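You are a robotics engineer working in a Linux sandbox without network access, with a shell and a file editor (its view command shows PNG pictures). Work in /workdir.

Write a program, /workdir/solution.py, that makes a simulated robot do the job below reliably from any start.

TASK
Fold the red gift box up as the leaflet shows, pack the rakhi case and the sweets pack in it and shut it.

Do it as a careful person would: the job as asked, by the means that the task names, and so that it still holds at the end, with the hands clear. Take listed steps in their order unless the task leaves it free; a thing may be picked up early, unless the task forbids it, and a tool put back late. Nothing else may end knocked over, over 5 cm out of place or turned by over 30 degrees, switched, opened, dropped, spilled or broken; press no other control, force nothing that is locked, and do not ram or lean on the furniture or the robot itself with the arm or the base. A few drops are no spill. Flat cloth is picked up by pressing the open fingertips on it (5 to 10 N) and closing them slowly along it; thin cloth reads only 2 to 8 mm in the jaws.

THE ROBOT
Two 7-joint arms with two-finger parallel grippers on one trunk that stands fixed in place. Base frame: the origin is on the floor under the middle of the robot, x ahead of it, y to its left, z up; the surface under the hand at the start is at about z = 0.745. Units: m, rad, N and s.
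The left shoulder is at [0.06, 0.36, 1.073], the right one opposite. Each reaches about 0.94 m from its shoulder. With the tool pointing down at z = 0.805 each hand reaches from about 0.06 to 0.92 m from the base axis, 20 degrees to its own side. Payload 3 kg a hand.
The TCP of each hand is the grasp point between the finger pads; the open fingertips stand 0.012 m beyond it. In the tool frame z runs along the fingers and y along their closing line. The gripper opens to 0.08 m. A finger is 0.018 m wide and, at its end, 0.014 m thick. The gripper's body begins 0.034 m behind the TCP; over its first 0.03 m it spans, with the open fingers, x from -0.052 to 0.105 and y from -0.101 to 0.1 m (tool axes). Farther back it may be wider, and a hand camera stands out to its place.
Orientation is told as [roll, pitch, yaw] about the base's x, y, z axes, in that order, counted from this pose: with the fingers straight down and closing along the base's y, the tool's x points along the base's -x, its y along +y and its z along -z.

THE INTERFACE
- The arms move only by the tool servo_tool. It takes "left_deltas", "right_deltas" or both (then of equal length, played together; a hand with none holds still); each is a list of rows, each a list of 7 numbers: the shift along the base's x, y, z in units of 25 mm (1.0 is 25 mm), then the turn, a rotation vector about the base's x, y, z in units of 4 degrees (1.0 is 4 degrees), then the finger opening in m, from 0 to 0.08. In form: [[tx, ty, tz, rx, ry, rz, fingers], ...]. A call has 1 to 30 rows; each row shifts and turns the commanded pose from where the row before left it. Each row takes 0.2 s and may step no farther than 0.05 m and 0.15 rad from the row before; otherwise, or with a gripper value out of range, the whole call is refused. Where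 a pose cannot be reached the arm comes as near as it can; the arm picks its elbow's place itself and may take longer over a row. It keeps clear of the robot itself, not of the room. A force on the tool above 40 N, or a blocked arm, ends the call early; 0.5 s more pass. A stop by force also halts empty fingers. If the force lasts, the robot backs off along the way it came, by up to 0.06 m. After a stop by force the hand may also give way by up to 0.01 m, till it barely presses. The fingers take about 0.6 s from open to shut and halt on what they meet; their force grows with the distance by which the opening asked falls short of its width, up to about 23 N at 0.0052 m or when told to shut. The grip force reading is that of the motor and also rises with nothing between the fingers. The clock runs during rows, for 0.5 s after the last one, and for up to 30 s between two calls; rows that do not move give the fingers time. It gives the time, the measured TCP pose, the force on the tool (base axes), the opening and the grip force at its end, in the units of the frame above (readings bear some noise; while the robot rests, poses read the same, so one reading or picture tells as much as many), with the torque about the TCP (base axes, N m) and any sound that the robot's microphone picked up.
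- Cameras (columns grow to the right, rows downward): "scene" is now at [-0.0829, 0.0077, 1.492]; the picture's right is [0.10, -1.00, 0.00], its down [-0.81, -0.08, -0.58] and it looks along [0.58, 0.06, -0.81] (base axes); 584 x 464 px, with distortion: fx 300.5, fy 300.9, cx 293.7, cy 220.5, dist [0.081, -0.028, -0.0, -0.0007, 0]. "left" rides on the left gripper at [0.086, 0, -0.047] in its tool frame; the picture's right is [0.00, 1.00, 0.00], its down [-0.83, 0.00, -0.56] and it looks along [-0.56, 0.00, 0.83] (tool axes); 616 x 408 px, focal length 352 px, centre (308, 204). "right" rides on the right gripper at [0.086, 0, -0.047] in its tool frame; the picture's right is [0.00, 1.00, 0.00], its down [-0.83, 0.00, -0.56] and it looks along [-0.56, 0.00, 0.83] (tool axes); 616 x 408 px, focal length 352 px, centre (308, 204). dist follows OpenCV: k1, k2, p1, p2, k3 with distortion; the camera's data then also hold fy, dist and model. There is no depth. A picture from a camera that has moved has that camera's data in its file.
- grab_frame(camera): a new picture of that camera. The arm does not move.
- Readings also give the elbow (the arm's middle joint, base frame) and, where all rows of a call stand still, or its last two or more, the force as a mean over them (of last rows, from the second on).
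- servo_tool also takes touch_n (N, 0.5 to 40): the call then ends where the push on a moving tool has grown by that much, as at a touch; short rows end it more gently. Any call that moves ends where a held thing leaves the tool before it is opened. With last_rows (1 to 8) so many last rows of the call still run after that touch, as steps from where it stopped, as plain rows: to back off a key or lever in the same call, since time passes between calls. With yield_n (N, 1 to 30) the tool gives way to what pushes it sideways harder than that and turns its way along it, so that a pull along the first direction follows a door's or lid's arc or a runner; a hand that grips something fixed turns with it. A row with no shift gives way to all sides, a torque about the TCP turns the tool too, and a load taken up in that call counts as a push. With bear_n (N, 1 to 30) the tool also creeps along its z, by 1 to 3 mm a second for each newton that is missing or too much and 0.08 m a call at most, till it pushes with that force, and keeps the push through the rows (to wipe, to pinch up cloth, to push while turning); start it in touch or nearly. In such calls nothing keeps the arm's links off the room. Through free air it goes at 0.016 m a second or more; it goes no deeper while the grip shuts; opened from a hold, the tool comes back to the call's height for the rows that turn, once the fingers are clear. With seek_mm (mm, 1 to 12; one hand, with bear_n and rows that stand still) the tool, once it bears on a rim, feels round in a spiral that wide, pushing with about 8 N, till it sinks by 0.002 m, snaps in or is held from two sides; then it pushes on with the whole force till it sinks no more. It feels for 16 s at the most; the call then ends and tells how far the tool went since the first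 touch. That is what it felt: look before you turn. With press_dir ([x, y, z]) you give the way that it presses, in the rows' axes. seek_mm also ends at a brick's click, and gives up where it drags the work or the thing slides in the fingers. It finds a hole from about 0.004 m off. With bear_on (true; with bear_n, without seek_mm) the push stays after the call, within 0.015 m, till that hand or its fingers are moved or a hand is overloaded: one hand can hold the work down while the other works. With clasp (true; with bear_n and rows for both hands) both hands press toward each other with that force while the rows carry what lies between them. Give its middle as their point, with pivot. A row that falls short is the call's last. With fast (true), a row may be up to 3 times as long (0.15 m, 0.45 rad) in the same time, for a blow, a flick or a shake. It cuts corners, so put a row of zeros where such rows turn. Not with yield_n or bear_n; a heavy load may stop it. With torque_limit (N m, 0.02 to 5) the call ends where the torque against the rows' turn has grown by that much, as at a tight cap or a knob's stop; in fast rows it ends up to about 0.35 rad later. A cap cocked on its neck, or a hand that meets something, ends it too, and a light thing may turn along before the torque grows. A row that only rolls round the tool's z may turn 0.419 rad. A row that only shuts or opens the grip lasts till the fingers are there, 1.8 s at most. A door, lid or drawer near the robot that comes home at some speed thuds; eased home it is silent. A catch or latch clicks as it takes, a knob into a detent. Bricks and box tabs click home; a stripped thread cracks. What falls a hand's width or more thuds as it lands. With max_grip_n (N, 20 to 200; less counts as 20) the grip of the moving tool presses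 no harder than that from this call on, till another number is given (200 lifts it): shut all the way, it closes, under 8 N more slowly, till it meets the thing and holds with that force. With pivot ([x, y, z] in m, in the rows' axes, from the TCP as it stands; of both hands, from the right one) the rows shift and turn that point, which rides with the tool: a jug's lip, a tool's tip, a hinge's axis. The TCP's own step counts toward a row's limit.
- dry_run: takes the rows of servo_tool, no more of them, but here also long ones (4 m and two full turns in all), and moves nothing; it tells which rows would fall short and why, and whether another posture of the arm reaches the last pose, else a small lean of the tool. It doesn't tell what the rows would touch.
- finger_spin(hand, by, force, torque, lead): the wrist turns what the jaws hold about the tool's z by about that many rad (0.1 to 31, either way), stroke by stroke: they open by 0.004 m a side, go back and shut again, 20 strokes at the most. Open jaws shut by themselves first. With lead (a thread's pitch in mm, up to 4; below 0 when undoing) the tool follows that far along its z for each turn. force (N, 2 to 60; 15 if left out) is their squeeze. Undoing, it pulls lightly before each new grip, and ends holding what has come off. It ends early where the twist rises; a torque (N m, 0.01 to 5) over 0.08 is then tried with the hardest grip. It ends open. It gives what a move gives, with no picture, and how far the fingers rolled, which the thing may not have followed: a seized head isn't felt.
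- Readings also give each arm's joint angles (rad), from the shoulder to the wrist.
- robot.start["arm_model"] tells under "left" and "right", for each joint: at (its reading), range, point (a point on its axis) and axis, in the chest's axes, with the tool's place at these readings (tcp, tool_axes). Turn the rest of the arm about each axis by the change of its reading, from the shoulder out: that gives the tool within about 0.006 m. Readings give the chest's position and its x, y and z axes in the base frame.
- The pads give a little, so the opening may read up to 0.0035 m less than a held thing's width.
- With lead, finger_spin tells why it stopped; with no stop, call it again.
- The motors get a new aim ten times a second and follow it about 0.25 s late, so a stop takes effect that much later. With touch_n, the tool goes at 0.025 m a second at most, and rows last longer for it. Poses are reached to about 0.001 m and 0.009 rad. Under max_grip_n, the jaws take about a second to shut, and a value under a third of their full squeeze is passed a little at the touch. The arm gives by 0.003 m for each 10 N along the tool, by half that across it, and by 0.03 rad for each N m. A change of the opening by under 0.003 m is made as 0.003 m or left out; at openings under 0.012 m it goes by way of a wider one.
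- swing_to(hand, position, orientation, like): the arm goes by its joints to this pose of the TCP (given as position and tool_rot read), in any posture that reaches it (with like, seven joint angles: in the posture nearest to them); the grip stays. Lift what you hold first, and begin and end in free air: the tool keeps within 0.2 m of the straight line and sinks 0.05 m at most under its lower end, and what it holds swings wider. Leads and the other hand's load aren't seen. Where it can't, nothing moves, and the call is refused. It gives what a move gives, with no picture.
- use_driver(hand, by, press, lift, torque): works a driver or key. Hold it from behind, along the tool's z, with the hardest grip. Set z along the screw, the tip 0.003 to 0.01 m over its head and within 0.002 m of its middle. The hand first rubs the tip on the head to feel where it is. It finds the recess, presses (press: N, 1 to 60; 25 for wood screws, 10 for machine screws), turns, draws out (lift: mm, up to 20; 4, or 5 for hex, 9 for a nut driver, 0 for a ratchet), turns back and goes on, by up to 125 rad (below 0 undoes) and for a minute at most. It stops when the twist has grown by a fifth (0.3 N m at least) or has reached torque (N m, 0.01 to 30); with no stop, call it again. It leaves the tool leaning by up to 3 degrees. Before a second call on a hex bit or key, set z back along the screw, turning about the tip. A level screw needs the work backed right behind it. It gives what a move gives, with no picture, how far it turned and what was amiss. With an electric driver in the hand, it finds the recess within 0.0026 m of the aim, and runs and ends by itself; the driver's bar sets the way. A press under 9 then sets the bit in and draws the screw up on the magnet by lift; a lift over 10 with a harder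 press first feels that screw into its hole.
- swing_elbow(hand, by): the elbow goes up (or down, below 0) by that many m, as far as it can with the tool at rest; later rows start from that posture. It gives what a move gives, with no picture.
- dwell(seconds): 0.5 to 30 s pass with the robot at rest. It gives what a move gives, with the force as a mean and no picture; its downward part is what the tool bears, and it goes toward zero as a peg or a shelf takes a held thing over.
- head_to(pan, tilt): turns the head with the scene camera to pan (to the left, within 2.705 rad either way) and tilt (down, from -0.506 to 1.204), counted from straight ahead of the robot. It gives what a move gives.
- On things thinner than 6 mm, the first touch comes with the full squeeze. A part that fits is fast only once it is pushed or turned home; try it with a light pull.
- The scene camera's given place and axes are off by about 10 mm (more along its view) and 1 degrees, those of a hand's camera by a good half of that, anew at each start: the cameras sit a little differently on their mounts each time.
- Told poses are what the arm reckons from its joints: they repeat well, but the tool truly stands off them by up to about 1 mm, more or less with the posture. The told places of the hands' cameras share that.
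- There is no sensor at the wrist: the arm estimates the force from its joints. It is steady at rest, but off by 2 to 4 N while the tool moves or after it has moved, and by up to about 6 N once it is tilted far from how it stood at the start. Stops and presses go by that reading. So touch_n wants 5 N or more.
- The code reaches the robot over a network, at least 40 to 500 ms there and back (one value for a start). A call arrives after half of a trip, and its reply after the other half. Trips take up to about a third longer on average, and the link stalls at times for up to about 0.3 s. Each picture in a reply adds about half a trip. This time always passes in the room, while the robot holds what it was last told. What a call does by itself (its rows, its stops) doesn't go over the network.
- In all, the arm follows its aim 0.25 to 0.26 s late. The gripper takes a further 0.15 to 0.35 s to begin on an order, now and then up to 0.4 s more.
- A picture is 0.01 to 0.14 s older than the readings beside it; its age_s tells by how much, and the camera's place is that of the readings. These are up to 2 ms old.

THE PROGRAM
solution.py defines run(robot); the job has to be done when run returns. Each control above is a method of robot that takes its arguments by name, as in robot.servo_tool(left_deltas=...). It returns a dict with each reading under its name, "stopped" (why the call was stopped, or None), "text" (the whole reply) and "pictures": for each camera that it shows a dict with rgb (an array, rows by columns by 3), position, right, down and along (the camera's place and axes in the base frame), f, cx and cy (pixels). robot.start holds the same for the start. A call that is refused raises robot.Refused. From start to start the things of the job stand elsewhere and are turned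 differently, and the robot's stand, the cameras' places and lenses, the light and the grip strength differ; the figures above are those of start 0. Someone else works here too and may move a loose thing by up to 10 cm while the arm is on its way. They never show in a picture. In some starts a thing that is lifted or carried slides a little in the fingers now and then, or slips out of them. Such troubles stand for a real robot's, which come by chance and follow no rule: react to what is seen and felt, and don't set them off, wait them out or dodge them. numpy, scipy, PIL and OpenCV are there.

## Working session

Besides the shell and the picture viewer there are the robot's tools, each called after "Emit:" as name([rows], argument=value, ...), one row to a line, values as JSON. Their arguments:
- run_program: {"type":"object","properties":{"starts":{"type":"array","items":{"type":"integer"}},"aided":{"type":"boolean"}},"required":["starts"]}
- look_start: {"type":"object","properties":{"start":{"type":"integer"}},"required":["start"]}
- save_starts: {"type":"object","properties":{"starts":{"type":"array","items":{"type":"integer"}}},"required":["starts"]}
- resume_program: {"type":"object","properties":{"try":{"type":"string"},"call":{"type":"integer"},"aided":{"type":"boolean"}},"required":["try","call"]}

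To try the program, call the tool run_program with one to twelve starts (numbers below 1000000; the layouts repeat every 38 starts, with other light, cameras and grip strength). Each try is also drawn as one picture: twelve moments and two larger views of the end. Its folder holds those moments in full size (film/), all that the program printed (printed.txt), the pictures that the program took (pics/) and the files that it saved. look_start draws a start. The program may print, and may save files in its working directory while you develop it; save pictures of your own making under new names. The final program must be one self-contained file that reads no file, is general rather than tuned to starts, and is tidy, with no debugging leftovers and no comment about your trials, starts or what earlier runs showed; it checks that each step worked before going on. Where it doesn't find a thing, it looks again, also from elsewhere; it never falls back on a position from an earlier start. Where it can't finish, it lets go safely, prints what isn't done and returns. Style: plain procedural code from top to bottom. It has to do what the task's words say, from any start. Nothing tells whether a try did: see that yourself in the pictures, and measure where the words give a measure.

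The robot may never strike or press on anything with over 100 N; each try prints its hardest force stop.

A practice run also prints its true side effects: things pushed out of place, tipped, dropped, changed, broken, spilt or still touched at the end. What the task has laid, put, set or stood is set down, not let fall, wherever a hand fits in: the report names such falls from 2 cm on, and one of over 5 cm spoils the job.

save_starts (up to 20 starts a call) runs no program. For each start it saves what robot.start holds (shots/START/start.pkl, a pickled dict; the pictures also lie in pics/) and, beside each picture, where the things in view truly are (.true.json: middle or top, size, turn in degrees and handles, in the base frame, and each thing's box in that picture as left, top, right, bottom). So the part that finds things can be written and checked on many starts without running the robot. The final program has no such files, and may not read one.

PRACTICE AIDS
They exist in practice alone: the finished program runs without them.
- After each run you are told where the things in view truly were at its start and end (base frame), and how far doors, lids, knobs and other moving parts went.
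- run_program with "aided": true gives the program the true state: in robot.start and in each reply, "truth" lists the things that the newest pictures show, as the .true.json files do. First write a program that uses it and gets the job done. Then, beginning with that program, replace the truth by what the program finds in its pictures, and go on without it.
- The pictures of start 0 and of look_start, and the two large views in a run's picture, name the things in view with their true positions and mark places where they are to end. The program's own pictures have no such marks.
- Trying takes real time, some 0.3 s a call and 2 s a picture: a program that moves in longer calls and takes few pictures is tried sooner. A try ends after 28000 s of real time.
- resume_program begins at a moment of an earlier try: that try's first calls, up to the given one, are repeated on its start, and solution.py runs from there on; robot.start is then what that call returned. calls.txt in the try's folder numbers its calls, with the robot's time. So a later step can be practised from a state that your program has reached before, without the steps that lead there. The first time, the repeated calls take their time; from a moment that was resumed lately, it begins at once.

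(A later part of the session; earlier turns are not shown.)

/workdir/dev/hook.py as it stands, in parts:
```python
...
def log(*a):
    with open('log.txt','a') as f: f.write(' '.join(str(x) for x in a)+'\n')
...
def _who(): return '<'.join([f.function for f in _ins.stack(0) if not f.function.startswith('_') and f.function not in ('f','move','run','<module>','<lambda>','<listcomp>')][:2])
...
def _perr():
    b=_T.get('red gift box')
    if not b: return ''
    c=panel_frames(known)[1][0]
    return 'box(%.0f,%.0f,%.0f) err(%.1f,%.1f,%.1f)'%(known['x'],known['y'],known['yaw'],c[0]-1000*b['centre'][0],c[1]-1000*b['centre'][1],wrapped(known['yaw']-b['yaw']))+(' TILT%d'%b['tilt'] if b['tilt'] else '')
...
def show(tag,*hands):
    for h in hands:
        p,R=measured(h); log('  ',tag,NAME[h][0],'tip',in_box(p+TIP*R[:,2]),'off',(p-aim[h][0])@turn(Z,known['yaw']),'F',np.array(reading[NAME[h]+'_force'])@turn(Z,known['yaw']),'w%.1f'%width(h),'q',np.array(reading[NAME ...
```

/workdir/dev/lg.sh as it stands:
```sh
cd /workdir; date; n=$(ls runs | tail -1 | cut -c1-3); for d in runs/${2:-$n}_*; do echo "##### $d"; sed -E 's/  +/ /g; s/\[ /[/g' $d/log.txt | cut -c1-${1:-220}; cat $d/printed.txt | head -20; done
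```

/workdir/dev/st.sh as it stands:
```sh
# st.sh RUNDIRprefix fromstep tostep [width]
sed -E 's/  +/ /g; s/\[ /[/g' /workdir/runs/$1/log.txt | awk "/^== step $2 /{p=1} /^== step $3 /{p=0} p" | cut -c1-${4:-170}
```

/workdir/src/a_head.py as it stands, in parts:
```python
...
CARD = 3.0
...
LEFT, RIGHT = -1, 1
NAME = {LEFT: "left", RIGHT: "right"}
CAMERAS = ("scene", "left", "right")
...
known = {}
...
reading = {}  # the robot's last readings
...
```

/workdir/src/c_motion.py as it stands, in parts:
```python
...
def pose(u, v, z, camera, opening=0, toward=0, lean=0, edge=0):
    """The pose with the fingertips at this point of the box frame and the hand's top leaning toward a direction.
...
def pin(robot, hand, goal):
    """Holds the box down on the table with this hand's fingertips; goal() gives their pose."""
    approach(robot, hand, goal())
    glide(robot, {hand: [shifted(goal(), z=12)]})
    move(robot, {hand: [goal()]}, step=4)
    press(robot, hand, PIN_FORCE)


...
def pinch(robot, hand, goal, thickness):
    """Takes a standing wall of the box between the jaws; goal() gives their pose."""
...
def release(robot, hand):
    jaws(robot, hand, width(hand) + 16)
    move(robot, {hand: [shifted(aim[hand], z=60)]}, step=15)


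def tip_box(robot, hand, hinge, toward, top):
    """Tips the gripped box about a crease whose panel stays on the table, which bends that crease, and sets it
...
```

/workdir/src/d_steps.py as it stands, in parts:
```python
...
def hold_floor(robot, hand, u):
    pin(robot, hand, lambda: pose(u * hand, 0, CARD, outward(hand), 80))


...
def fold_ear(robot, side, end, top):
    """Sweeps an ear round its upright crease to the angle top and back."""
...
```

```bash
cd /workdir && sed -n '243,266p' runs/082_start21/calls.txt | cut -c1-260; ls runs/082_start21/film; sed -n '575,602p' runs/082_start19/calls.txt | cut -c1-200; cat dev/hook.py
```

```text
243 459.1 s servo_tool
244 459.2 s grab_frame
245 460.7 s servo_tool
246 462.1 s servo_tool
247 463.5 s servo_tool
248 464.9 s servo_tool
249 467.9 s servo_tool
250 467.9 s grab_frame
251 469.2 s servo_tool
252 471.2 s servo_tool
253 472.2 s servo_tool
254 474.0 s servo_tool
255 476.4 s servo_tool
256 477.3 s servo_tool
257 479.4 s servo_tool
258 480.9 s servo_tool
259 482.3 s servo_tool
260 484.1 s servo_tool
261 485.5 s servo_tool
262 487.7 s servo_tool
263 487.8 s grab_frame
264 487.9 s grab_frame
265 492.6 s servo_tool
266 492.6 s grab_frame
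00_0s.png
01_33s.png
02_54s.png
03_82s.png
04_101s.png
05_138s.png
06_178s.png
07_257s.png
08_318s.png
09_449s.png
10_502s.png
11_550s.png
575 1198.8 s servo_tool
576 1199.1 s grab_frame
577 1200.9 s servo_tool
578 1202.5 s servo_tool
579 1204.1 s servo_tool
580 1205.7 s servo_tool
581 1207.4 s servo_tool
582 1209.2 s servo_tool
583 1213.6 s servo_tool
584 1213.8 s grab_frame
585 1216.0 s servo_tool
586 1217.4 s servo_tool
587 1224.2 s servo_tool
588 1228.0 s servo_tool
589 1230.0 s servo_tool
590 1232.5 s servo_tool
591 1234.3 s servo_tool
592 1237.1 s servo_tool
593 1238.9 s servo_tool
594 1241.1 s servo_tool
595 1243.1 s servo_tool
596 1251.9 s dwell
597 1253.7 s servo_tool
598 1255.6 s servo_tool
599 1259.8 s servo_tool
600 1260.1 s grab_frame
601 1260.5 s grab_frame
602 1266.2 s servo_tool


# ======== dev hook
import time as _time, inspect as _ins
np.set_printoptions(suppress=True,precision=1,linewidth=200)
def log(*a):
    with open('log.txt','a') as f: f.write(' '.join(str(x) for x in a)+'\n')
_SH={'left side':'LS','right side':'RS','left front ear':'LFE','right front ear':'RFE','left back ear':'LBE','right back ear':'RBE','front wall':'FW','wall top':'WT','inner wall':'IW','back wall':'BW','lid':'LID','left wing':'LW','right wing':'RW','flap':'FL'}
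_T={}; _N=[0]; _last={}; _seen={}
def _take(r):
    t=r.get('truth')
    if t is None: return
    for x in (t['things'] if isinstance(t,dict) else t):
        n=x['name'].replace('red gift box ','').replace('lid wing','wing').replace('lid flap','flap'); _T[n]=x; _seen[n]=_N[0]
class _Rb:
    def __init__(s,r): s.r=r; s.start=r.start; s.Refused=r.Refused
    def __getattr__(s,n):
        def f(**k):
            r=getattr(s.r,n)(**k); _N[0]+=1; _take(r)
            if n not in ('grab_frame','dry_run'):
                if r.get('stopped'): log('   STOP #%d'%_N[0],_who(),r['stopped'][:80],*[np.round(r[h+'_joint angles'],2).tolist() for h in ('left','right')])
                for l in r['text'].split('\n'):
                    if l.split(':')[0] not in s.start and not any(w in l for w in ('mean','still pressing','stops so far','joints allow','stopped in row','hardest press')): log('   NOTE #%d'%_N[0],_who(),l[:200],*([np.round(r[h+'_joint angles'],2).tolist() for h in ('left','right')] if 'leant' in l else []))
            return r
        return f
def _who(): return '<'.join([f.function for f in _ins.stack(0) if not f.function.startswith('_') and f.function not in ('f','move','run','<module>','<lambda>','<listcomp>')][:2])
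def _true():
    ch=[]
    for n,s in _SH.items():
        if n in _T and abs(_T[n]['now']-_last.get(n,0))>1.5: ch.append('%s=%.0f'%(s,_T[n]['now'])); _last[n]=_T[n]['now']
    return ' '.join(ch)
def _perr():
    b=_T.get('red gift box')
    if not b: return ''
    c=panel_frames(known)[1][0]
    return 'box(%.0f,%.0f,%.0f) err(%.1f,%.1f,%.1f)'%(known['x'],known['y'],known['yaw'],c[0]-1000*b['centre'][0],c[1]-1000*b['centre'][1],wrapped(known['yaw']-b['yaw']))+(' TILT%d'%b['tilt'] if b['tilt'] else '')
_move=move
def move(robot,paths,**k):
    try: return _move(robot,paths,**k)
    finally:
        w=_who()
        w=w.replace('glide<','')
        if w.split('<')[0] in VERBOSE and not w.startswith('travel'):
            o=''
            for h in paths:
                p,R=measured(h); o+=' %s%s F%s w%.1f'%(NAME[h][0],in_box(p+TIP*R[:,2]),np.array(reading[NAME[h]+'_force'])@turn(Z,known['yaw']),width(h))
            log('  #%d'%_N[0],w.split('<')[0],o,_true())
def _elb(h):
    e=1000*np.array(reading[NAME[h]+'_elbow']); p,R=measured(h); d=(p-207*R[:,2])[:2]-(60,-360*h); d/=np.linalg.norm(d)
    return -h*(d[0]*(e[1]+360*h)-d[1]*(e[0]-60))
_travel=travel
def travel(robot,goals):
    try: return _travel(robot,goals)
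    finally:
        if 'travel' in VERBOSE or max(abs(_elb(h)) for h in goals)>110: log('  #%d elbow'%_N[0],_who(),' '.join('%s out=%.0f q=%s'%(NAME[h][0],_elb(h),np.array(reading[NAME[h]+'_joint angles'])) for h in goals))
_settle=settle_elbow
def settle_elbow(robot,hand):
    q=np.array(reading[NAME[hand]+'_joint angles']); t=reading['time_s']; a=aim[hand][0]; _settle(robot,hand)
    if 'settle' in VERBOSE and t!=reading['time_s']: log('  #%d settle'%_N[0],NAME[hand],q,np.array(reading[NAME[hand]+'_joint angles']),'%.1fs'%(reading['time_s']-t),aim[hand][0]-a)
_locate=locate
def locate(views,state,changed):
    t=_time.time(); r,st=_locate(views,state,changed); changed=[c for x in changed for c in x[0]]; keep=dict(known); known.update(st)
    log('#%d t=%.0f'%(_N[0],reading['time_s']),_who().split('<')[-1],'ok=%.2f'%r,_perr(),' '.join('%s=%.0f'%(s,known[n])+('/%.0f'%_T[n]['now'] if n in _T and _N[0]-_seen[n]<3 else '') for n,s in _SH.items() if n in changed or (n in _T and _N[0]-_seen[n]<3 and abs(_T[n]['now']-known[n])>7)),'%.1fs'%(_time.time()-t)); known.update(keep); return r,st
_glance=glance
def glance(robot,hand,*a,**k):
    b=np.array([known[x] for x in POSE]); _glance(robot,hand,*a,**k); d=np.array([known[x] for x in POSE])-b
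    if abs(d).max()>1.2 or 'glance' in VERBOSE: log('  #%d glance'%_N[0],NAME[hand],d,_perr())
_find_pack=find_pack
def find_pack(view,name,*a,**k):
    p=_find_pack(view,name,*a,**k); t=_T.get(name)
    if p is None or 'pack' in VERBOSE: log('  #%d pack'%_N[0],view['name'],name,p,(p[:2]-1000*np.array(t['centre'][:2])) if t and p is not None else '')
    return p
_flp=find_leaning_pack
def find_leaning_pack(views,name):
    p=_flp(views,name); t=_T.get(name); log('  #%d leaning'%_N[0],p,t and (t['centre'],t['yaw'],t.get('tilt'))); return p
_run=run
_recover=recover
def recover(robot,step,shapes):
    if FAILS[0]>=MAXFAIL: raise SystemExit
    try: return _recover(robot,step.fn,shapes)
    except Exception as e: log('FAIL in recover #%d'%_N[0],repr(e)[:200]); FAILS[0]+=1; raise
FAILS=[0]
def run(robot):
    rb=_Rb(robot); _take(robot.start); all_steps=list(STEPS); begun=set()
    def wrap(i,fn):
        def _g(r):
            if RESUME and i==FIRST and i not in begun:
                known.update(RESUME[0]); white.update({k:np.array(v) for k,v in RESUME[1].items()}); aim.update({h:(np.array(a[0]),np.array(a[1]),a[2]) for h,a in RESUME[2].items()}); _N[0]=RESUME[3]
            begun.add(i)
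            log('== step',i,fn.__name__,'t=%.0f call=%d'%(reading['time_s'],_N[0]),_true())
            with open('states.txt','a') as f: f.write(repr((i,({k:(None if v is None else float(v)) for k,v in known.items()},{k:v.tolist() for k,v in white.items()},{h:(a[0].tolist(),a[1].tolist(),float(a[2])) for h,a in aim.items()},_N[0])))+'\n')
            if i>LAST: raise SystemExit
            try: return fn(r)
            except Exception as e: log('FAIL #%d'%_N[0],repr(e)[:200]); FAILS[0]+=1; raise
        _g.fn=fn
        return _g
    STEPS[:]=[(n,wrap(i,f),sh) for i,(n,f,sh) in enumerate(all_steps+[('end',lambda r:None,[])])][FIRST:]
    try:
        if 'left_position' not in robot.start: rb.start=robot.dwell(seconds=0.5)
        _run(rb)
    except SystemExit: pass
    log('END t=%.0f'%reading['time_s'],_perr(),' '.join('%s=%.0f'%(s,_T[n]['now']) for n,s in _SH.items() if n in _T),'edge',known.get('edge'))

def from_truth(robot,pose_too=True):
    for c in CAMERAS: robot.grab_frame(camera=c)
    b=_T['red gift box']
    if pose_too: known.update(x=1000*b['centre'][0],y=1000*b['centre'][1],yaw=b['yaw'])
    for n in _SH:
        if n in _T: known[n]=_T[n]['now']
    reading.update(robot.dwell(seconds=0.5))
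    for h in NAME: aim[h]=(*measured(h),width(h) if width(h)>0.5 else 0)
def show(tag,*hands):
    for h in hands:
        p,R=measured(h); log('  ',tag,NAME[h][0],'tip',in_box(p+TIP*R[:,2]),'off',(p-aim[h][0])@turn(Z,known['yaw']),'F',np.array(reading[NAME[h]+'_force'])@turn(Z,known['yaw']),'w%.1f'%width(h),'q',np.array(reading[NAME[h]+'_joint angles']),_true())
```

View /workdir/runs/082_start21/film.png

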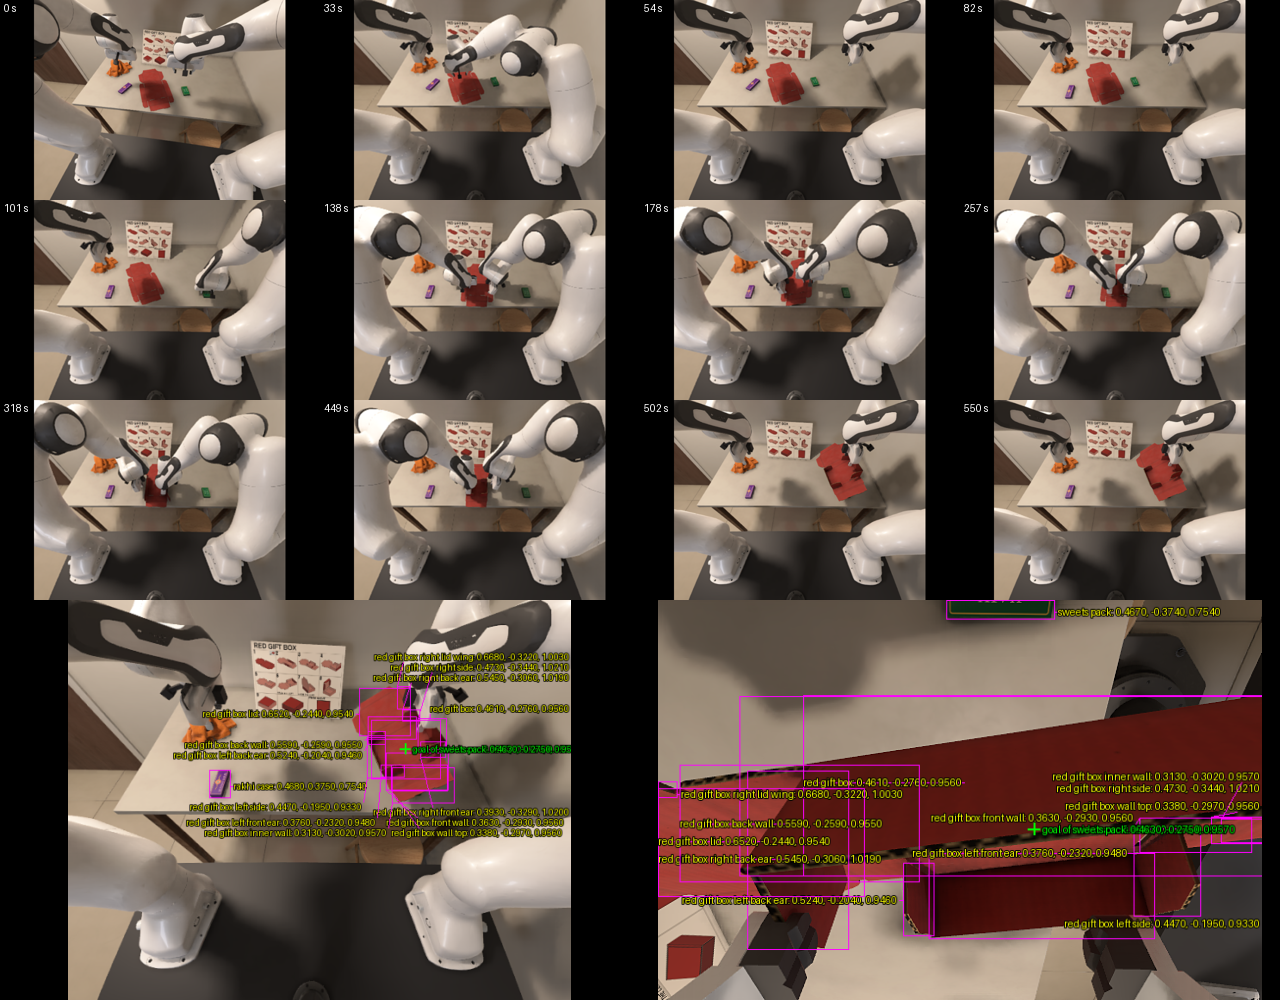

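View /workdir/runs/082_start19/film.png

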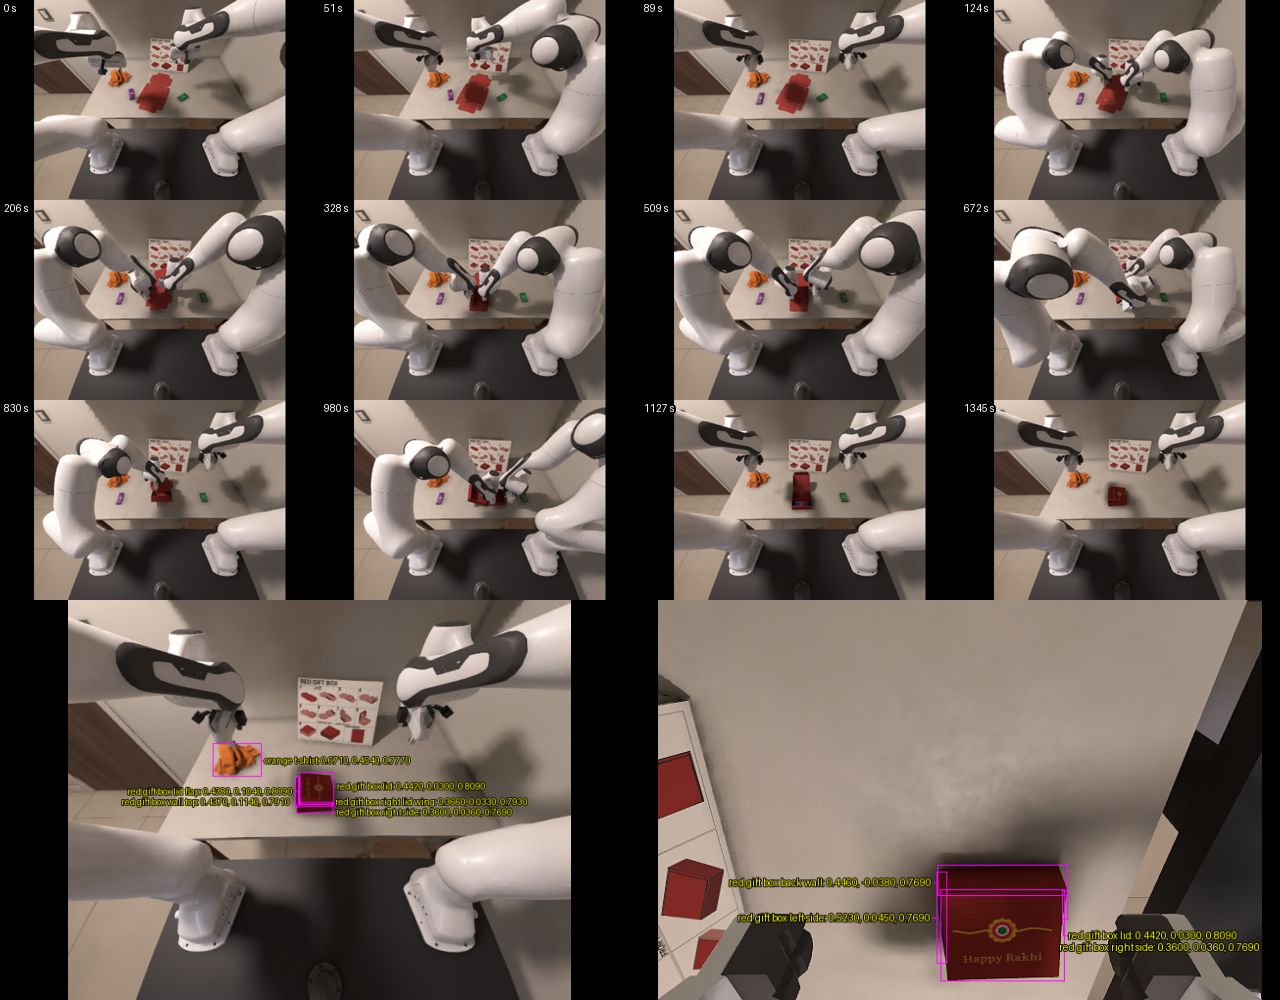

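```bash
cd /workdir && python3 dev/mk.py 11 11 082_start19 -f 0 -v shut_lid,pin,press && echo ok; for s in 6 11 14 15 18 19 20 23 24; do grep -E "^== step (6|11)" runs/082_start$s/log.txt | cut -c1-150; done
```

```text
resume 082_start19 call 560
ok
== step 6 crease_lid t=620 call=316 LS=89 RS=90 LFE=90 RFE=90 FW=89 WT=90 IW=89
== step 11 shut_lid t=1123 call=566 
== step 6 crease_lid t=664 call=321 LFE=90 RFE=90 FW=89 WT=92 IW=87
== step 11 shut_lid t=1197 call=572 
== step 6 crease_lid t=602 call=329 LS=90 LFE=90 RFE=90 FW=89 WT=90 IW=89
== step 11 shut_lid t=1078 call=579 
== step 6 crease_lid t=539 call=298 LS=90 LFE=90 RFE=90 FW=89 WT=88 IW=92
== step 11 shut_lid t=1008 call=548 BW=36
== step 6 crease_lid t=638 call=299 LS=90 RS=90 LFE=90 RFE=90 FW=89 WT=91 IW=88
== step 11 shut_lid t=1178 call=549 
== step 6 crease_lid t=625 call=306 LS=89 LFE=90 RFE=90 FW=89 WT=90 IW=89
== step 11 shut_lid t=1166 call=560 
== step 11 shut_lid t=1282 call=612 LBE=89 RBE=89 WT=94 IW=84 BW=86 LID=80 FL=88
== step 11 shut_lid t=1305 call=622 
== step 11 shut_lid t=1326 call=632 
== step 6 crease_lid t=726 call=393 RFE=90 FW=89 WT=86 IW=93
== step 11 shut_lid t=1220 call=643 
== step 6 crease_lid t=526 call=282 RS=89 LFE=90 RFE=90 FW=89 WT=88 IW=91
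== step 11 shut_lid t=997 call=532 
== step 6 crease_lid t=580 call=297 LFE=90 RFE=90 FW=89 WT=87 IW=92
== step 11 shut_lid t=1122 call=575 
```

Emit:
resume_program(try="082_start19", call=560, aided=true)

```text
start 19: the program ran to its end; ended at 1269 s after 45 calls; force stops 0; side effects: post box lid is still touched; picture: runs/083_start19/film.png
truly, at the start (base frame, m): red gift box middle [0.471, 0.08, 0.746], turned -109.0 degrees; rakhi case middle [0.478, 0.291, 0.754], turned -163.0 degrees; red gift box inside top [0.473, 0.079, 0.748], turned -109.0 degrees; sweets pack middle [0.44, -0.184, 0.754], turned 123.0 degrees; red gift box right back ear middle [0.531, -0.05, 0.746], turned to 0.0 degrees (shut 90.0, open 0.0); red gift box right lid wing middle [0.627, -0.072, 0.746], turned to 0.0 degrees (shut 90.0, open 0.0); red gift box left front ear middle [0.408, 0.211, 0.746], turned to -0.0 degrees (shut 90.0, open 0.0); red gift box right side middle [0.438, -0.019, 0.746], turned to 0.0 degrees (shut 90.0, open 0.0); red gift box left side middle [0.504, 0.178, 0.746], turned to 0.0 degrees (shut 90.0, open 0.0); red gift box back wall middle [0.565, 0.048, 0.746], turned to -0.0 degrees (shut 90.0, open 0.0); red gift box lid middle [0.654, 0.018, 0.746], turned to 0.0 degrees (shut 90.0, open 0.0); red gift box wall top middle [0.352, 0.12, 0.746], turned to -0.0 degrees (shut 90.0, open 0.0); red gift box front wall middle [0.377, 0.111, 0.746], turned to -0.0 degrees (shut 90.0, open 0.0); red gift box inner wall middle [0.328, 0.128, 0.746], turned to 0.0 degrees (shut 90.0, open 0.0); red gift box lid flap middle [0.739, -0.01, 0.746], turned to 0.0 degrees (shut 90.0, open 0.0); red gift box right front ear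 middle [0.341, 0.014, 0.746], turned to -0.0 degrees (shut 90.0, open 0.0)
truly, at the end (base frame, m): red gift box middle [0.437, 0.063, 0.746], turned -180.0 degrees; rakhi case middle [0.439, 0.093, 0.757], turned 0.0 degrees; red gift box lid flap middle [0.436, 0.127, 0.808], turned to 88.0 degrees (shut 90.0, open 0.0); red gift box wall top middle [0.436, 0.137, 0.791], turned to 95.1 degrees (shut 90.0, open 0.0); red gift box right front ear middle [0.383, 0.136, 0.769], turned to 89.6 degrees (shut 90.0, open 0.0); red gift box front wall middle [0.436, 0.14, 0.769], turned to 89.4 degrees (shut 90.0, open 0.0); red gift box inner wall middle [0.436, 0.133, 0.769], turned to 85.4 degrees (shut 90.0, open 0.0); red gift box right lid wing middle [0.361, 0.059, 0.793], turned to 94.2 degrees (shut 90.0, open 0.0); red gift box lid middle [0.437, 0.053, 0.809], turned to 80.3 degrees (shut 90.0, open 0.0); red gift box right side middle [0.355, 0.063, 0.769], turned to 90.1 degrees (shut 90.0, open 0.0); red gift box left lid wing middle [0.513, 0.06, 0.793], turned to 93.2 degrees (shut 90.0, open 0.0); red gift box left side middle [0.518, 0.064, 0.769], turned to 89.7 degrees (shut 90.0, open 0.0); red gift box back wall middle [0.437, -0.015, 0.769], turned to 85.8 degrees (shut 90.0, open 0.0); orange t-shirt middle [0.671, 0.454, 0.777], its own corners (two of the hem, then the upper outer ends) [[0.592, 0.45, 0.746], [0.664, 0.458, 0.746], [0.72, 0.356, 0.746], [0.616, 0.531, 0.746]], the middle of its top edge [0.755, 0.432, 0.75], 20% lying open
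truly, parts that move: red gift box right back ear turns from 90 (shut) to 0 (open) degrees: 0 at the start, -44.4 to 155.6 on the way, 89.3 at the end; red gift box right lid wing turns from 90 (shut) to 0 (open) degrees: 0 at the start, 0 to 159.2 on the way, 94.2 at the end; red gift box left front ear turns from 90 (shut) to 0 (open) degrees: -0 at the start, -30.3 to 150.1 on the way, 89.6 at the end; red gift box right side turns from 90 (shut) to 0 (open) degrees: 0 at the start, 0 to 150.5 on the way, 90.1 at the end; red gift box left side turns from 90 (shut) to 0 (open) degrees: 0 at the start, 0 to 147.2 on the way, 89.7 at the end; red gift box back wall turns from 90 (shut) to 0 (open) degrees: -0 at the start, -1.5 to 90.6 on the way, 85.8 at the end; red gift box lid turns from 90 (shut) to 0 (open) degrees: 0 at the start, -1.1 to 80.3 on the way, 80.3 at the end; red gift box wall top turns from 90 (shut) to 0 (open) degrees: -0 at the start, -0 to 98.3 on the way, 95.1 at the end
Trouble while shutting the lid: a finger came down on the wall.
```

```bash
cd /workdir && bash dev/lg.sh 190 | head -60
```

```text
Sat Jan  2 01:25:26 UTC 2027
##### runs/083_start19
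== step 11 shut_lid t=1166 call=560 LS=89 RS=90 LFE=90 LBE=86 RBE=87 FW=89 WT=83 IW=96 BW=37 LW=93 RW=94
#574 t=1194 survey ok=0.90 box(438,60,-180) err(-0.1,-0.1,-0.2) WT=89/82 BW=35 LID=3/-1 FL=64/64 1.5s
 #577 pin l[0.4 -72.7 61. ] F[1.4 0.7 1.4] w0.0 RFE=90 FL=64
 #578 pin l[-0.1 -73.1 48.2] F[0.7 0. 2.7] w0.0 
 #579 press l[-0. -72.2 48.1] F[-2.3 1.1 12.3] w0.0 
 #580 press l[0. -72. 47.6] F[-2.5 -0.7 21.1] w0.0 WT=88 IW=91
 #585 shut_lid r[0.7 305.7 58.2] F[0.1 -0.6 3.7] w69.5 l[-0.1 -99.5 27.8] F[0.8 1. 0.5] w49.8 
 #586 shut_lid l[-0.3 -87.1 27.3] F[-3. -2.4 -2.1] w49.8 
 #588 shut_lid r[-1.1 60.7 74.6] F[0.3 0.1 2.7] w69.5 LBE=90 RBE=90 BW=91 LID=44
 #589 shut_lid l[0.3 -132.8 60.5] F[-0.2 2. -2.3] w49.8 
 #590 shut_lid r[-0.8 47.4 51.7] F[1.6 1.3 2.5] w69.5 LID=68
 #591 shut_lid l[-0.1 -93.7 76.7] F[-1.2 0.3 -2.2] w49.8 
 #592 shut_lid l[0. -71.4 61.4] F[-0.3 -1.4 -2.9] w49.8 BW=89 LID=71 FL=102
 #593 shut_lid r[-1.3 47.5 45.5] F[1.8 3.2 4.6] w69.9 l[-0.2 -73.4 55. ] F[0.9 -1.1 0.6] w49.8 LID=77 FL=100
 #594 shut_lid l[-0.7 -112.6 64.7] F[0.3 1.6 -2. ] w49.8 FL=91
 #595 shut_lid r[-1.3 46.8 43. ] F[7.3 4.2 31.3] w71.1 
 #597 shut_lid r[-1. 54. 43.9] F[-0.1 -4. 2.2] w69.9 BW=86 LID=80 FL=88
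 #598 shut_lid r[-0.6 94.1 73. ] F[2.5 -0.6 -0.7] w69.5 
#601 t=1259 survey ok=0.84 box(437,63,-180) err(-0.4,0.2,0.4) BW=87/86 LID=79/80 1.7s
 STOP #605 pinch<hold_front stopped in row 2 (right hand): the force on the tool changed by as much as was a [0.07, -0.29, 0.06, 2.44, 0.02, 0.98, -1.46] [0.98, 0.5, 0.0, 2.02, -0.01, 0.63, 
FAIL #605 RuntimeError('a finger came down on the wall')
END t=1269 box(438,64,-180) err(0.7,0.6,0.3) LS=90 RS=90 LFE=90 RFE=90 LBE=89 RBE=89 FW=89 WT=95 IW=85 BW=86 LID=80 LW=93 RW=94 FL=88 edge 249.0
Trouble while shutting the lid: a finger came down on the wall.
```

```bash
cd /workdir && cat > dev/x1.py <<'E'
_tb=tip_box
def _exp(robot):
    pin(robot, LEFT, lambda: pose(-60, -138, CARD, 180, 33))
    pinch(robot, RIGHT, lambda: pose(55, 74, 22, 0, 30), CARD)
    tip_box(robot, RIGHT, (0, -76.5, CARD / 2), -90, 35)
    for c in CAMERAS: robot.grab_frame(camera=c)
    show('after',RIGHT); log(_perr())
    release(robot, RIGHT)
    for c in CAMERAS: robot.grab_frame(camera=c)
    show('released',RIGHT); log(_perr())
E
python3 dev/mk.py 5 5 082_start21 -x x1.py -f 0 -v pinch,swing,jaws,release,press && echo ok
```

```text
resume 082_start21 call 242
ok
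```

Emit:
resume_program(try="082_start21", call=242, aided=true)

```text
start 21: the program ran to its end; ended at 492 s after 26 calls; force stops 0; side effects: none; picture: runs/084_start21/film.png
truly, at the start (base frame, m): red gift box middle [0.541, 0.108, 0.746], turned -69.0 degrees; rakhi case middle [0.544, 0.37, 0.754], turned -27.0 degrees; red gift box inside top [0.542, 0.109, 0.748], turned -69.0 degrees; sweets pack middle [0.581, -0.137, 0.754], turned 15.0 degrees; red gift box left back ear middle [0.595, 0.241, 0.746], turned to 0.0 degrees (shut 90.0, open 0.0); red gift box left lid wing middle [0.689, 0.267, 0.746], turned to 0.0 degrees (shut 90.0, open 0.0); red gift box left side middle [0.503, 0.205, 0.746], turned to 0.0 degrees (shut 90.0, open 0.0); red gift box right front ear middle [0.484, -0.025, 0.746], turned to -0.0 degrees (shut 90.0, open 0.0); red gift box back wall middle [0.633, 0.144, 0.746], turned to -0.0 degrees (shut 90.0, open 0.0); red gift box right side middle [0.579, 0.011, 0.746], turned to 0.0 degrees (shut 90.0, open 0.0); red gift box lid middle [0.721, 0.178, 0.746], turned to 0.0 degrees (shut 90.0, open 0.0); red gift box wall top middle [0.424, 0.063, 0.746], turned to -0.0 degrees (shut 90.0, open 0.0); red gift box front wall middle [0.448, 0.072, 0.746], turned to -0.0 degrees (shut 90.0, open 0.0); red gift box inner wall middle [0.4, 0.054, 0.746], turned to 0.0 degrees (shut 90.0, open 0.0); orange t-shirt middle [0.771, 0.505, 0.777], its own corners (two of the hem, then the upper outer ends) [[0.692, 0.5, 0.746], [0.764, 0.508, 0.746], [0.82, 0.406, 0.746], [0.716, 0.582, 0.746]], the middle of its top edge [0.855, 0.482, 0.75], 20% lying open; red gift box left front ear middle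 [0.408, 0.168, 0.746], turned to -0.0 degrees (shut 90.0, open 0.0)
truly, at the end (base frame, m): red gift box middle [0.509, 0.01, 0.747], turned -91.0 degrees; rakhi case middle [0.468, 0.375, 0.754], turned 0.0 degrees; red gift box inside top [0.51, 0.01, 0.748], turned -91.0 degrees; sweets pack middle [0.467, -0.374, 0.754], turned 0.0 degrees; red gift box right back ear middle [0.582, -0.047, 0.769], turned to 87.7 degrees (shut 90.0, open 0.0); red gift box right side middle [0.508, -0.072, 0.769], turned to 89.9 degrees (shut 90.0, open 0.0); red gift box back wall middle [0.608, 0.009, 0.747], turned to -0.0 degrees (shut 90.0, open 0.0); red gift box left back ear middle [0.584, 0.065, 0.769], turned to 86.3 degrees (shut 90.0, open 0.0); red gift box right lid wing middle [0.704, -0.087, 0.747], turned to 1.3 degrees (shut 90.0, open 0.0); red gift box lid middle [0.702, 0.008, 0.747], turned to 0.0 degrees (shut 90.0, open 0.0); red gift box right front ear middle [0.431, -0.043, 0.769], turned to 82.5 degrees (shut 90.0, open 0.0); red gift box left side middle [0.51, 0.092, 0.769], turned to 89.3 degrees (shut 90.0, open 0.0); red gift box left front ear middle [0.433, 0.064, 0.769], turned to 84.0 degrees (shut 90.0, open 0.0); red gift box inner wall middle [0.359, 0.011, 0.758], turned to -0.2 degrees (shut 90.0, open 0.0); red gift box wall top middle [0.384, 0.011, 0.754], turned to 0.2 degrees (shut 90.0, open 0.0); red gift box front wall middle [0.41, 0.011, 0.75], turned to 8.8 degrees (shut 90.0, open 0.0)
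truly, parts that move: red gift box left back ear turns from 90 (shut) to 0 (open) degrees: 0 at the start, -42 to 154.4 on the way, 86.3 at the end; red gift box left lid wing turns from 90 (shut) to 0 (open) degrees: 0 at the start, 0 to 1.6 on the way, 1.3 at the end; red gift box left side turns from 90 (shut) to 0 (open) degrees: 0 at the start, 0 to 149.9 on the way, 89.3 at the end; red gift box right front ear turns from 90 (shut) to 0 (open) degrees: -0 at the start, -44.7 to 148.8 on the way, 82.5 at the end; red gift box back wall turns from 90 (shut) to 0 (open) degrees: -0 at the start, -2.4 to 5.6 on the way, -0 at the end; red gift box right side turns from 90 (shut) to 0 (open) degrees: 0 at the start, 0 to 150.6 on the way, 89.9 at the end; red gift box lid turns from 90 (shut) to 0 (open) degrees: 0 at the start, -1.3 to 0.2 on the way, 0 at the end; red gift box wall top turns from 90 (shut) to 0 (open) degrees: -0 at the start, -0.1 to 0.3 on the way, 0.2 at the end
```

```bash
cd /workdir && bash dev/lg.sh 190 | head -60
```

```text
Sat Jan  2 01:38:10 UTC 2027
##### runs/084_start21
== step 5 _exp t=456 call=242 LS=89 RS=90 LFE=84 RFE=83 LBE=86 RBE=88
 #247 press l[-60.3 -138.3 2.8] F[-1.8 0.3 13.2] w33.3 
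 #248 press l[-60.3 -138.4 2.7] F[-4.4 2.7 23.3] w33.3 
 #251 pinch r[54.2 74.5 66.9] F[1.5 -1.4 -1.6] w30.4 
 #252 pinch r[54.7 73.4 34.1] F[1.2 0.1 -1.4] w30.4 
 #253 pinch r[55.1 74.2 21.6] F[1.8 0.4 -1.6] w30.4 
 #254 jaws r[54.7 72.9 21.6] F[1.8 -2.6 -1.2] w2.9 RBE=90
 #255 swing r[55.6 35. 106.2] F[1.5 4. 1.7] w2.6 RS=86 LFE=96 FW=30 BW=-2
 #256 swing r[55.2 56.7 76.2] F[1.3 1.7 2.6] w2.6 LFE=84 FW=16
 #259 swing r[54.3 71.2 35.8] F[0.2 -1.6 8.9] w2.2 FW=13 BW=0
 STOP #260 swing<tip_box stopped in row 3 (right hand): the force on the tool changed by as much as was a [0.51, -0.14, 0.24, 2.64, 0.06, 0.64, -0.9] [0.51, 0.62, 0.04, 1.98, -0.07, 0.53, -0
 #260 swing r[51.7 73.2 33.7] F[-0.7 -0.8 -0.1] w2.2 RS=91 FW=9
 after r tip [51.7 73.2 33.7] off [0. 0. 0.] F [-0.7 -0.8 -0.1] w2.2 q [0.5 0.6 0. 2. -0.1 0.5 -0.9] 
box(510,11,-91) err(1.4,0.8,-0.3)
 #264 jaws r[51.6 73.1 33.7] F[-0.8 -1. -0.9] w18.2 RBE=88
 #265 release r[52.2 72.4 93.7] F[-0.2 -1.4 -2.6] w18.2 
 released r tip [52.2 72.4 93.7] off [0.4 -0.9 0. ] F [-0.2 -1.4 -2.6] w18.2 q [0.5 0.5 0. 2. -0.1 0.6 -0.9] 
box(510,11,-91) err(1.4,0.8,-0.3)
== step 6 crease_lid t=491 call=268 
END t=491 box(510,11,-91) err(1.4,0.8,-0.3) LS=89 RS=90 LFE=84 RFE=82 LBE=86 RBE=88 FW=9 WT=0 IW=-0 BW=-0 LID=0 LW=1 RW=1 edge 349.0
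```

```bash
cd /workdir && bash dev/st.sh 082_start20 4 6 230 | head -50; bash dev/st.sh 082_start24 9 10 230 | head -30
```

```text
== step 4 turn_ears_in t=348 call=185 LS=87 RS=89 LFE=-13 RFE=-20 LBE=-13 RBE=-20
 STOP #199 glide<travel stopped in row 11 (right hand): the force on the tool passed its limit at 49 N ( [0.2, -0.3, 0.46, 2.77, 0.48, 0.58, -1.29] [0.35, 0.53, 0.22, 2.3, -0.34, 0.34, -0.74]
FAIL #199 RuntimeError('stopped in row 11 (right hand): the force on the tool passed its limit at 49 N (the readings are from after the stop); the commanded pose is now the measured one')
#206 t=387 survey ok=0.91 box(478,-4,-88) err(0.7,0.3,0.1) LS=74/74 RS=89/89 LFE=-13/-13 RFE=-19/-20 LBE=86/85 RBE=-20/-20 1.3s
== step 4 turn_ears_in t=387 call=206 LS=74 LBE=85
#226 t=430 survey ok=0.91 box(477,-3,-88) err(1.4,0.0,0.1) LS=88/88 LFE=81/82 LBE=87/85 0.7s
#253 t=489 survey ok=0.89 box(476,-4,-88) err(1.4,0.2,0.1) RS=90/90 RFE=84/84 RBE=90/88 0.7s
== step 5 roll_front t=489 call=253 LS=88 LFE=82 RFE=84 RBE=88
#276 t=527 survey ok=0.90 box(477,-5,-88) err(0.4,0.2,0.2) FW=13/14 WT=1/1 IW=1/0 1.1s
 STOP #300 jaws<press_tabs_home stopped in row 2 (left hand): the force on the tool passed its limit at 40 N (th [0.49, 0.31, 0.21, 2.51, -0.2, 0.33, -0.65] [0.22, 0.45, 0.37, 2.48, -0.61, 0.28, -0.46]
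FAIL #300 RuntimeError('stopped in row 2 (left hand): the force on the tool passed its limit at 40 N (the readings are from after the stop); the commanded pose is now the measured one')
#308 t=591 survey ok=0.92 box(476,-5,-88) err(0.9,0.4,0.3) LS=90/89 RS=90/90 LFE=82/90 FW=88/90 WT=90/70 IW=90/108 1.2s
 NOTE #318 glide<travel heard: thud
#321 t=612 survey ok=0.52 box(412,-19,-90) err(-22.8,0.4,-0.4) WT=90/55 IW=90/64 BW=0/0 LID=0/-0 0.7s
#321 t=612 survey ok=0.52 box(412,-19,-90) err(-22.8,0.4,-0.4) WT=90/55 IW=90/64 BW=0/0 LID=0/-0 0.7s
#328 t=620 survey ok=0.50 box(428,-19,-90) err(-6.9,-0.1,-0.4) WT=90/55 IW=90/64 BW=0/0 LID=0/-0 0.7s
#328 t=620 survey ok=0.52 box(413,-19,-90) err(-22.1,-0.1,-0.3) WT=90/55 IW=90/64 BW=0/0 LID=0/-0 0.7s
#335 t=629 survey ok=0.53 box(413,-18,-90) err(-22.1,0.5,-0.4) WT=90/55 IW=90/64 BW=0/0 LID=0/-0 0.7s
#335 t=629 survey ok=0.53 box(413,-18,-90) err(-22.1,0.5,-0.4) WT=90/55 IW=90/64 BW=0/0 LID=0/-0 0.7s
FAIL in recover #339 RuntimeError('the box does not look as it should')
#345 t=642 survey ok=0.92 box(436,-19,-90) err(0.9,0.1,-0.4) LS=88/88 RS=89/89 FW=48 WT=59/55 IW=61/64 1.3s
 #347 glance right [0. 3. -0.2] box(436,-16,-91) err(0.9,3.1,-0.6)
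#357 t=664 survey ok=0.93 box(485,0,-90) err(1.0,0.3,0.2) RS=89/89 0.3s
== step 5 roll_front t=664 call=357 LFE=86 RFE=86 FW=51 WT=55 IW=64
 STOP #372 roll_over<roll_front stopped in row 3 (right hand): the held thing left the tool; the commanded pose [0.48, 0.64, 0.05, 2.07, 0.43, 0.36, -1.44] [-0.26, 0.67, 0.81, 2.39, -1.1, 0.53, -0.11]
 STOP #373 roll_over<roll_front stopped in row 3 (right hand): the held thing left the tool; the commanded pose [0.48, 0.64, 0.05, 2.07, 0.43, 0.36, -1.45] [-0.25, 0.67, 0.8, 2.38, -1.11, 0.53, -0.1]
 NOTE #376 press_tabs_home<roll_front right hand out of reach, approached as far as the arm can: row 1
 NOTE #382 jaws<press_tabs_home heard: click, click
#393 t=726 survey ok=0.91 box(485,2,-89) err(1.0,-0.3,-0.2) LS=89/89 RS=89/89 FW=87/89 WT=90/86 IW=90/93 1.3s
== step 9 fold_flap t=849 call=436 BW=33 LW=96 RW=95
 STOP #443 hold_front<place_box stopped in row 12 (right hand): the force on the tool passed its limit at 46 N ( [0.23, -0.29, -0.09, 2.45, -0.03, 0.98, -1.41] [0.74, 0.33, 0.05, 2.56, -0.04, 0.26, -0.74]
FAIL #443 RuntimeError('stopped in row 12 (right hand): the force on the tool passed its limit at 46 N (the readings are from after the stop); the commanded pose is now the measured one')
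#449 t=871 survey ok=0.08 box(442,-1,-90) err(14.6,0.3,-0.5) LFE=81/90 WT=90/82 BW=37/33 LID=0/-1 FL=115/13 0.4s
#449 t=871 survey ok=0.90 box(443,-2,-90) err(1.0,-0.8,-0.0) LFE=81/90 WT=90/82 BW=34/33 LID=-0/-1 FL=10/13 0.8s
== step 9 fold_flap t=871 call=449 
#463 t=899 survey ok=0.89 box(474,58,-180) err(0.2,-1.9,-0.3) LFE=82/90 WT=90/81 IW=90/98 BW=33 LID=-0/-1 0.8s
 #471 glance right [-0. 1.3 0. ] box(474,59,-180) err(1.3,0.9,-0.3) TILT33
#483 t=942 survey ok=0.90 box(472,58,-180) err(0.3,-0.1,-0.1) TILT33 LFE=82/90 WT=90/82 IW=90/98 BW=33 LID=1 FL=62/63 0.4s
#502 t=987 survey ok=0.91 box(440,-2,-90) err(0.8,-0.2,-0.2) LFE=82/90 WT=90/81 BW=38/38 LID=0/-0 0.7s
```

```bash
cd /workdir && bash dev/st.sh 082_start24 8 9 230 | head -30; python3 dev/mk.py 9 9 082_start24 -f 0 -v pinch,hold_front,jaws,glance,slide,release && echo ok
```

```text
== step 8 fold_wings t=762 call=396 BW=35
#416 t=806 survey ok=0.89 box(440,-1,-90) err(0.8,-0.0,0.1) TILT33 LFE=81/90 BW=33 LID=0/-0 RW=95/95 0.4s
#436 t=849 survey ok=0.89 box(439,-1,-90) err(0.5,0.1,0.0) TILT33 LFE=81/90 BW=33 LID=0/-0 LW=97/96 0.4s
resume 082_start24 call 436
ok
```

Emit:
resume_program(try="082_start24", call=436, aided=true)

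```text
start 24: the program ran to its end; ended at 967 s after 54 calls; force stops 0; side effects: none; picture: runs/085_start24/film.png
truly, at the start (base frame, m): red gift box middle [0.569, -0.035, 0.746], turned -101.0 degrees; rakhi case middle [0.573, 0.204, 0.754], turned -63.0 degrees; red gift box inside top [0.571, -0.035, 0.748], turned -101.0 degrees; sweets pack middle [0.539, -0.242, 0.754], turned -58.0 degrees; red gift box left front ear middle [0.489, 0.087, 0.746], turned to -0.0 degrees (shut 90.0, open 0.0); red gift box right back ear middle [0.647, -0.155, 0.746], turned to 0.0 degrees (shut 90.0, open 0.0); red gift box left side middle [0.589, 0.068, 0.746], turned to 0.0 degrees (shut 90.0, open 0.0); red gift box right side middle [0.55, -0.137, 0.746], turned to 0.0 degrees (shut 90.0, open 0.0); red gift box right lid wing middle [0.744, -0.164, 0.746], turned to 0.0 degrees (shut 90.0, open 0.0); red gift box right front ear middle [0.45, -0.118, 0.746], turned to -0.0 degrees (shut 90.0, open 0.0); red gift box left back ear middle [0.686, 0.049, 0.746], turned to 0.0 degrees (shut 90.0, open 0.0); red gift box back wall middle [0.667, -0.053, 0.746], turned to -0.0 degrees (shut 90.0, open 0.0); orange t-shirt middle [0.771, 0.405, 0.777], its own corners (two of the hem, then the upper outer ends) [[0.692, 0.4, 0.746], [0.764, 0.408, 0.746], [0.82, 0.306, 0.746], [0.716, 0.482, 0.746]], the middle of its top edge [0.855, 0.382, 0.75], 20% lying open; red gift box front wall middle [0.472, -0.016, 0.746], turned to -0.0 degrees (shut 90.0, open 0.0); red gift box wall top middle [0.446, -0.011, 0.746], turned to -0.0 degrees (shut 90.0, open 0.0); red gift box inner wall middle [0.421, -0.006, 0.746], turned to 0.0 degrees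 (shut 90.0, open 0.0)
truly, at the end (base frame, m): red gift box middle [0.44, 0.0, 0.746], turned -90.0 degrees; rakhi case middle [0.467, 0.376, 0.754], turned 0.0 degrees; red gift box inside top [0.441, 0.0, 0.748], turned -90.0 degrees; sweets pack middle [0.469, -0.374, 0.754], turned -180.0 degrees; red gift box left lid wing middle [0.601, 0.076, 0.833], turned to 95.7 degrees (shut 90.0, open 0.0); red gift box right lid wing middle [0.601, -0.075, 0.833], turned to 95.5 degrees (shut 90.0, open 0.0); red gift box lid flap middle [0.663, 0.001, 0.879], turned to 60.8 degrees (shut 90.0, open 0.0); red gift box lid middle [0.609, 0.001, 0.817], turned to -0.2 degrees (shut 90.0, open 0.0); red gift box left back ear middle [0.514, 0.056, 0.769], turned to 87.5 degrees (shut 90.0, open 0.0); red gift box right back ear middle [0.515, -0.056, 0.769], turned to 86.1 degrees (shut 90.0, open 0.0); red gift box left side middle [0.44, 0.082, 0.769], turned to 90.3 degrees (shut 90.0, open 0.0); red gift box right side middle [0.44, -0.081, 0.769], turned to 89.6 degrees (shut 90.0, open 0.0); red gift box back wall middle [0.534, 0.0, 0.76], turned to 37.6 degrees (shut 90.0, open 0.0); red gift box wall top middle [0.366, 0.0, 0.792], turned to 81.5 degrees (shut 90.0, open 0.0); red gift box inner wall middle [0.37, 0.0, 0.77], turned to 97.5 degrees (shut 90.0, open 0.0); red gift box front wall middle [0.363, 0.0, 0.769], turned to 89.4 degrees (shut 90.0, open 0.0)
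truly, parts that move: red gift box left front ear turns from 90 (shut) to 0 (open) degrees: -0 at the start, -46.9 to 147.3 on the way, 89.6 at the end; red gift box right back ear turns from 90 (shut) to 0 (open) degrees: 0 at the start, -37.8 to 155.5 on the way, 86.1 at the end; red gift box left side turns from 90 (shut) to 0 (open) degrees: 0 at the start, 0 to 151.2 on the way, 90.3 at the end; red gift box right side turns from 90 (shut) to 0 (open) degrees: 0 at the start, 0 to 148.9 on the way, 89.6 at the end; red gift box right lid wing turns from 90 (shut) to 0 (open) degrees: 0 at the start, 0 to 161.3 on the way, 95.5 at the end; red gift box right front ear turns from 90 (shut) to 0 (open) degrees: -0 at the start, -37.9 to 151.5 on the way, 89.6 at the end; red gift box left back ear turns from 90 (shut) to 0 (open) degrees: 0 at the start, -46.9 to 157.6 on the way, 87.5 at the end; red gift box back wall turns from 90 (shut) to 0 (open) degrees: -0 at the start, -1.8 to 86.5 on the way, 37.6 at the end
```

```bash
cd /workdir && bash dev/lg.sh 190 | head -40
```

```text
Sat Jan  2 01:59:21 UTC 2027
##### runs/085_start24
== step 9 fold_flap t=850 call=436 LS=90 RS=90 LFE=90 RFE=90 LBE=87 RBE=86 FW=89 WT=82 IW=97 LW=96 RW=96
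 #438 glance right [1.1 0.7 -0.3] box(440,-0,-90) err(0.5,-0.2,-0.2) TILT33
 #439 pinch r[40.1 -10.4 141.8] F[1.5 0.7 1.7] w32.3 BW=33
 #440 pinch r[39.9 -28.7 113.5] F[-0. 1.3 2.6] w32.3 
 #441 pinch r[40.3 -35.7 103.5] F[1. 1.1 2.1] w32.3 
 #442 jaws r[40.3 -35.5 103.7] F[1.2 1.2 2.5] w9.5 
 #443 hold_front r[40.6 -73.4 26.9] F[-0.3 0.4 5.7] w9.5 IW=99
 #445 slide r[-133.8 -6.7 27. ] F[0.5 1.3 5.1] w9.6 
 #446 jaws r[40.3 -73.8 26. ] F[-2.4 -1. 2.2] w25.6 
 #447 release r[40.3 -73.1 85.3] F[-2. -0.9 1.6] w25.6 
#451 t=879 survey ok=0.90 box(475,59,-180) err(0.2,-1.1,0.2) LFE=82/90 WT=90/82 IW=90/97 BW=33 LID=0/-1 0.6s
 #453 glance left [0.3 0.3 0. ] box(475,59,-180) err(0.5,-0.8,0.2)
 #459 glance right [0. -0.5 -0.1] box(475,59,-180) err(0.5,0.2,0.2) TILT33
#471 t=922 survey ok=0.84 box(474,59,-180) err(-0.2,0.2,0.2) TILT33 LFE=82/90 WT=90/82 IW=90/97 BW=33 LID=0 FL=62/61 0.3s
 #473 glance right [-0.2 -0.1 -0.2] box(474,58,-180) err(-0.4,0.1,0.0) TILT33
 #474 pinch r[40.2 -20.1 125.8] F[-0.5 1.6 1.7] w32.4 FL=61
 #475 pinch r[40.4 -39. 99.1] F[0. 0.4 3.3] w32.4 
 #476 pinch r[40.3 -45.2 89.1] F[-1.5 0.6 3. ] w32.4 
 #477 jaws r[40.3 -46.1 89.3] F[-1.3 0.5 2.7] w9.4 
 #478 hold_front r[39.9 -73.4 9.7] F[0. 0.8 1.5] w9.4 
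 #479 slide r[79.6 -25.8 9.8] F[-0.1 -0.6 1. ] w9.4 
 #485 slide r[146.4 -6.6 12.1] F[-1.2 -1.3 8.8] w9.4 BW=38
 #486 jaws r[39.1 -73.1 12.1] F[-1.3 1.2 0.1] w25.4 
 #487 release r[40.2 -73.5 69.3] F[-0.8 0.8 0.6] w25.4 
#490 t=967 survey ok=0.89 box(441,0,-90) err(1.2,0.1,-0.1) LFE=82/90 WT=90/82 BW=38/38 LID=-0/-0 0.6s
== step 10 pack_all t=967 call=490 
END t=967 box(441,0,-90) err(1.2,0.1,-0.1) LS=90 RS=90 LFE=90 RFE=90 LBE=88 RBE=86 FW=89 WT=82 IW=98 BW=38 LID=-0 LW=96 RW=96 FL=61 edge 349.0
```

```bash
cd /workdir && cat > dev/x1.py <<'E'
_mv=move
def move(robot,paths,**k):
    try: return _mv(robot,paths,**k)
    finally:
        log('#%d'%_N[0],_who(),*['%s F%s q%s el%s'%(NAME[h][0],np.array(reading[NAME[h]+'_force']),np.round(reading[NAME[h]+'_joint angles'],2).tolist(),1000*np.array(reading[NAME[h]+'_elbow'])) for h in NAME])
def _exp(robot):
    hold_floor(robot, RIGHT, 58)
    fold_ear(robot, LEFT, 1, 160)
    known.update({'left back ear': 85, 'left side': 80})
    fold_ear(robot, LEFT, -1, 150)
E
python3 dev/mk.py 4 4 082_start20 -x x1.py -f 0 && echo ok
```

```text
resume 082_start20 call 185
ok
```

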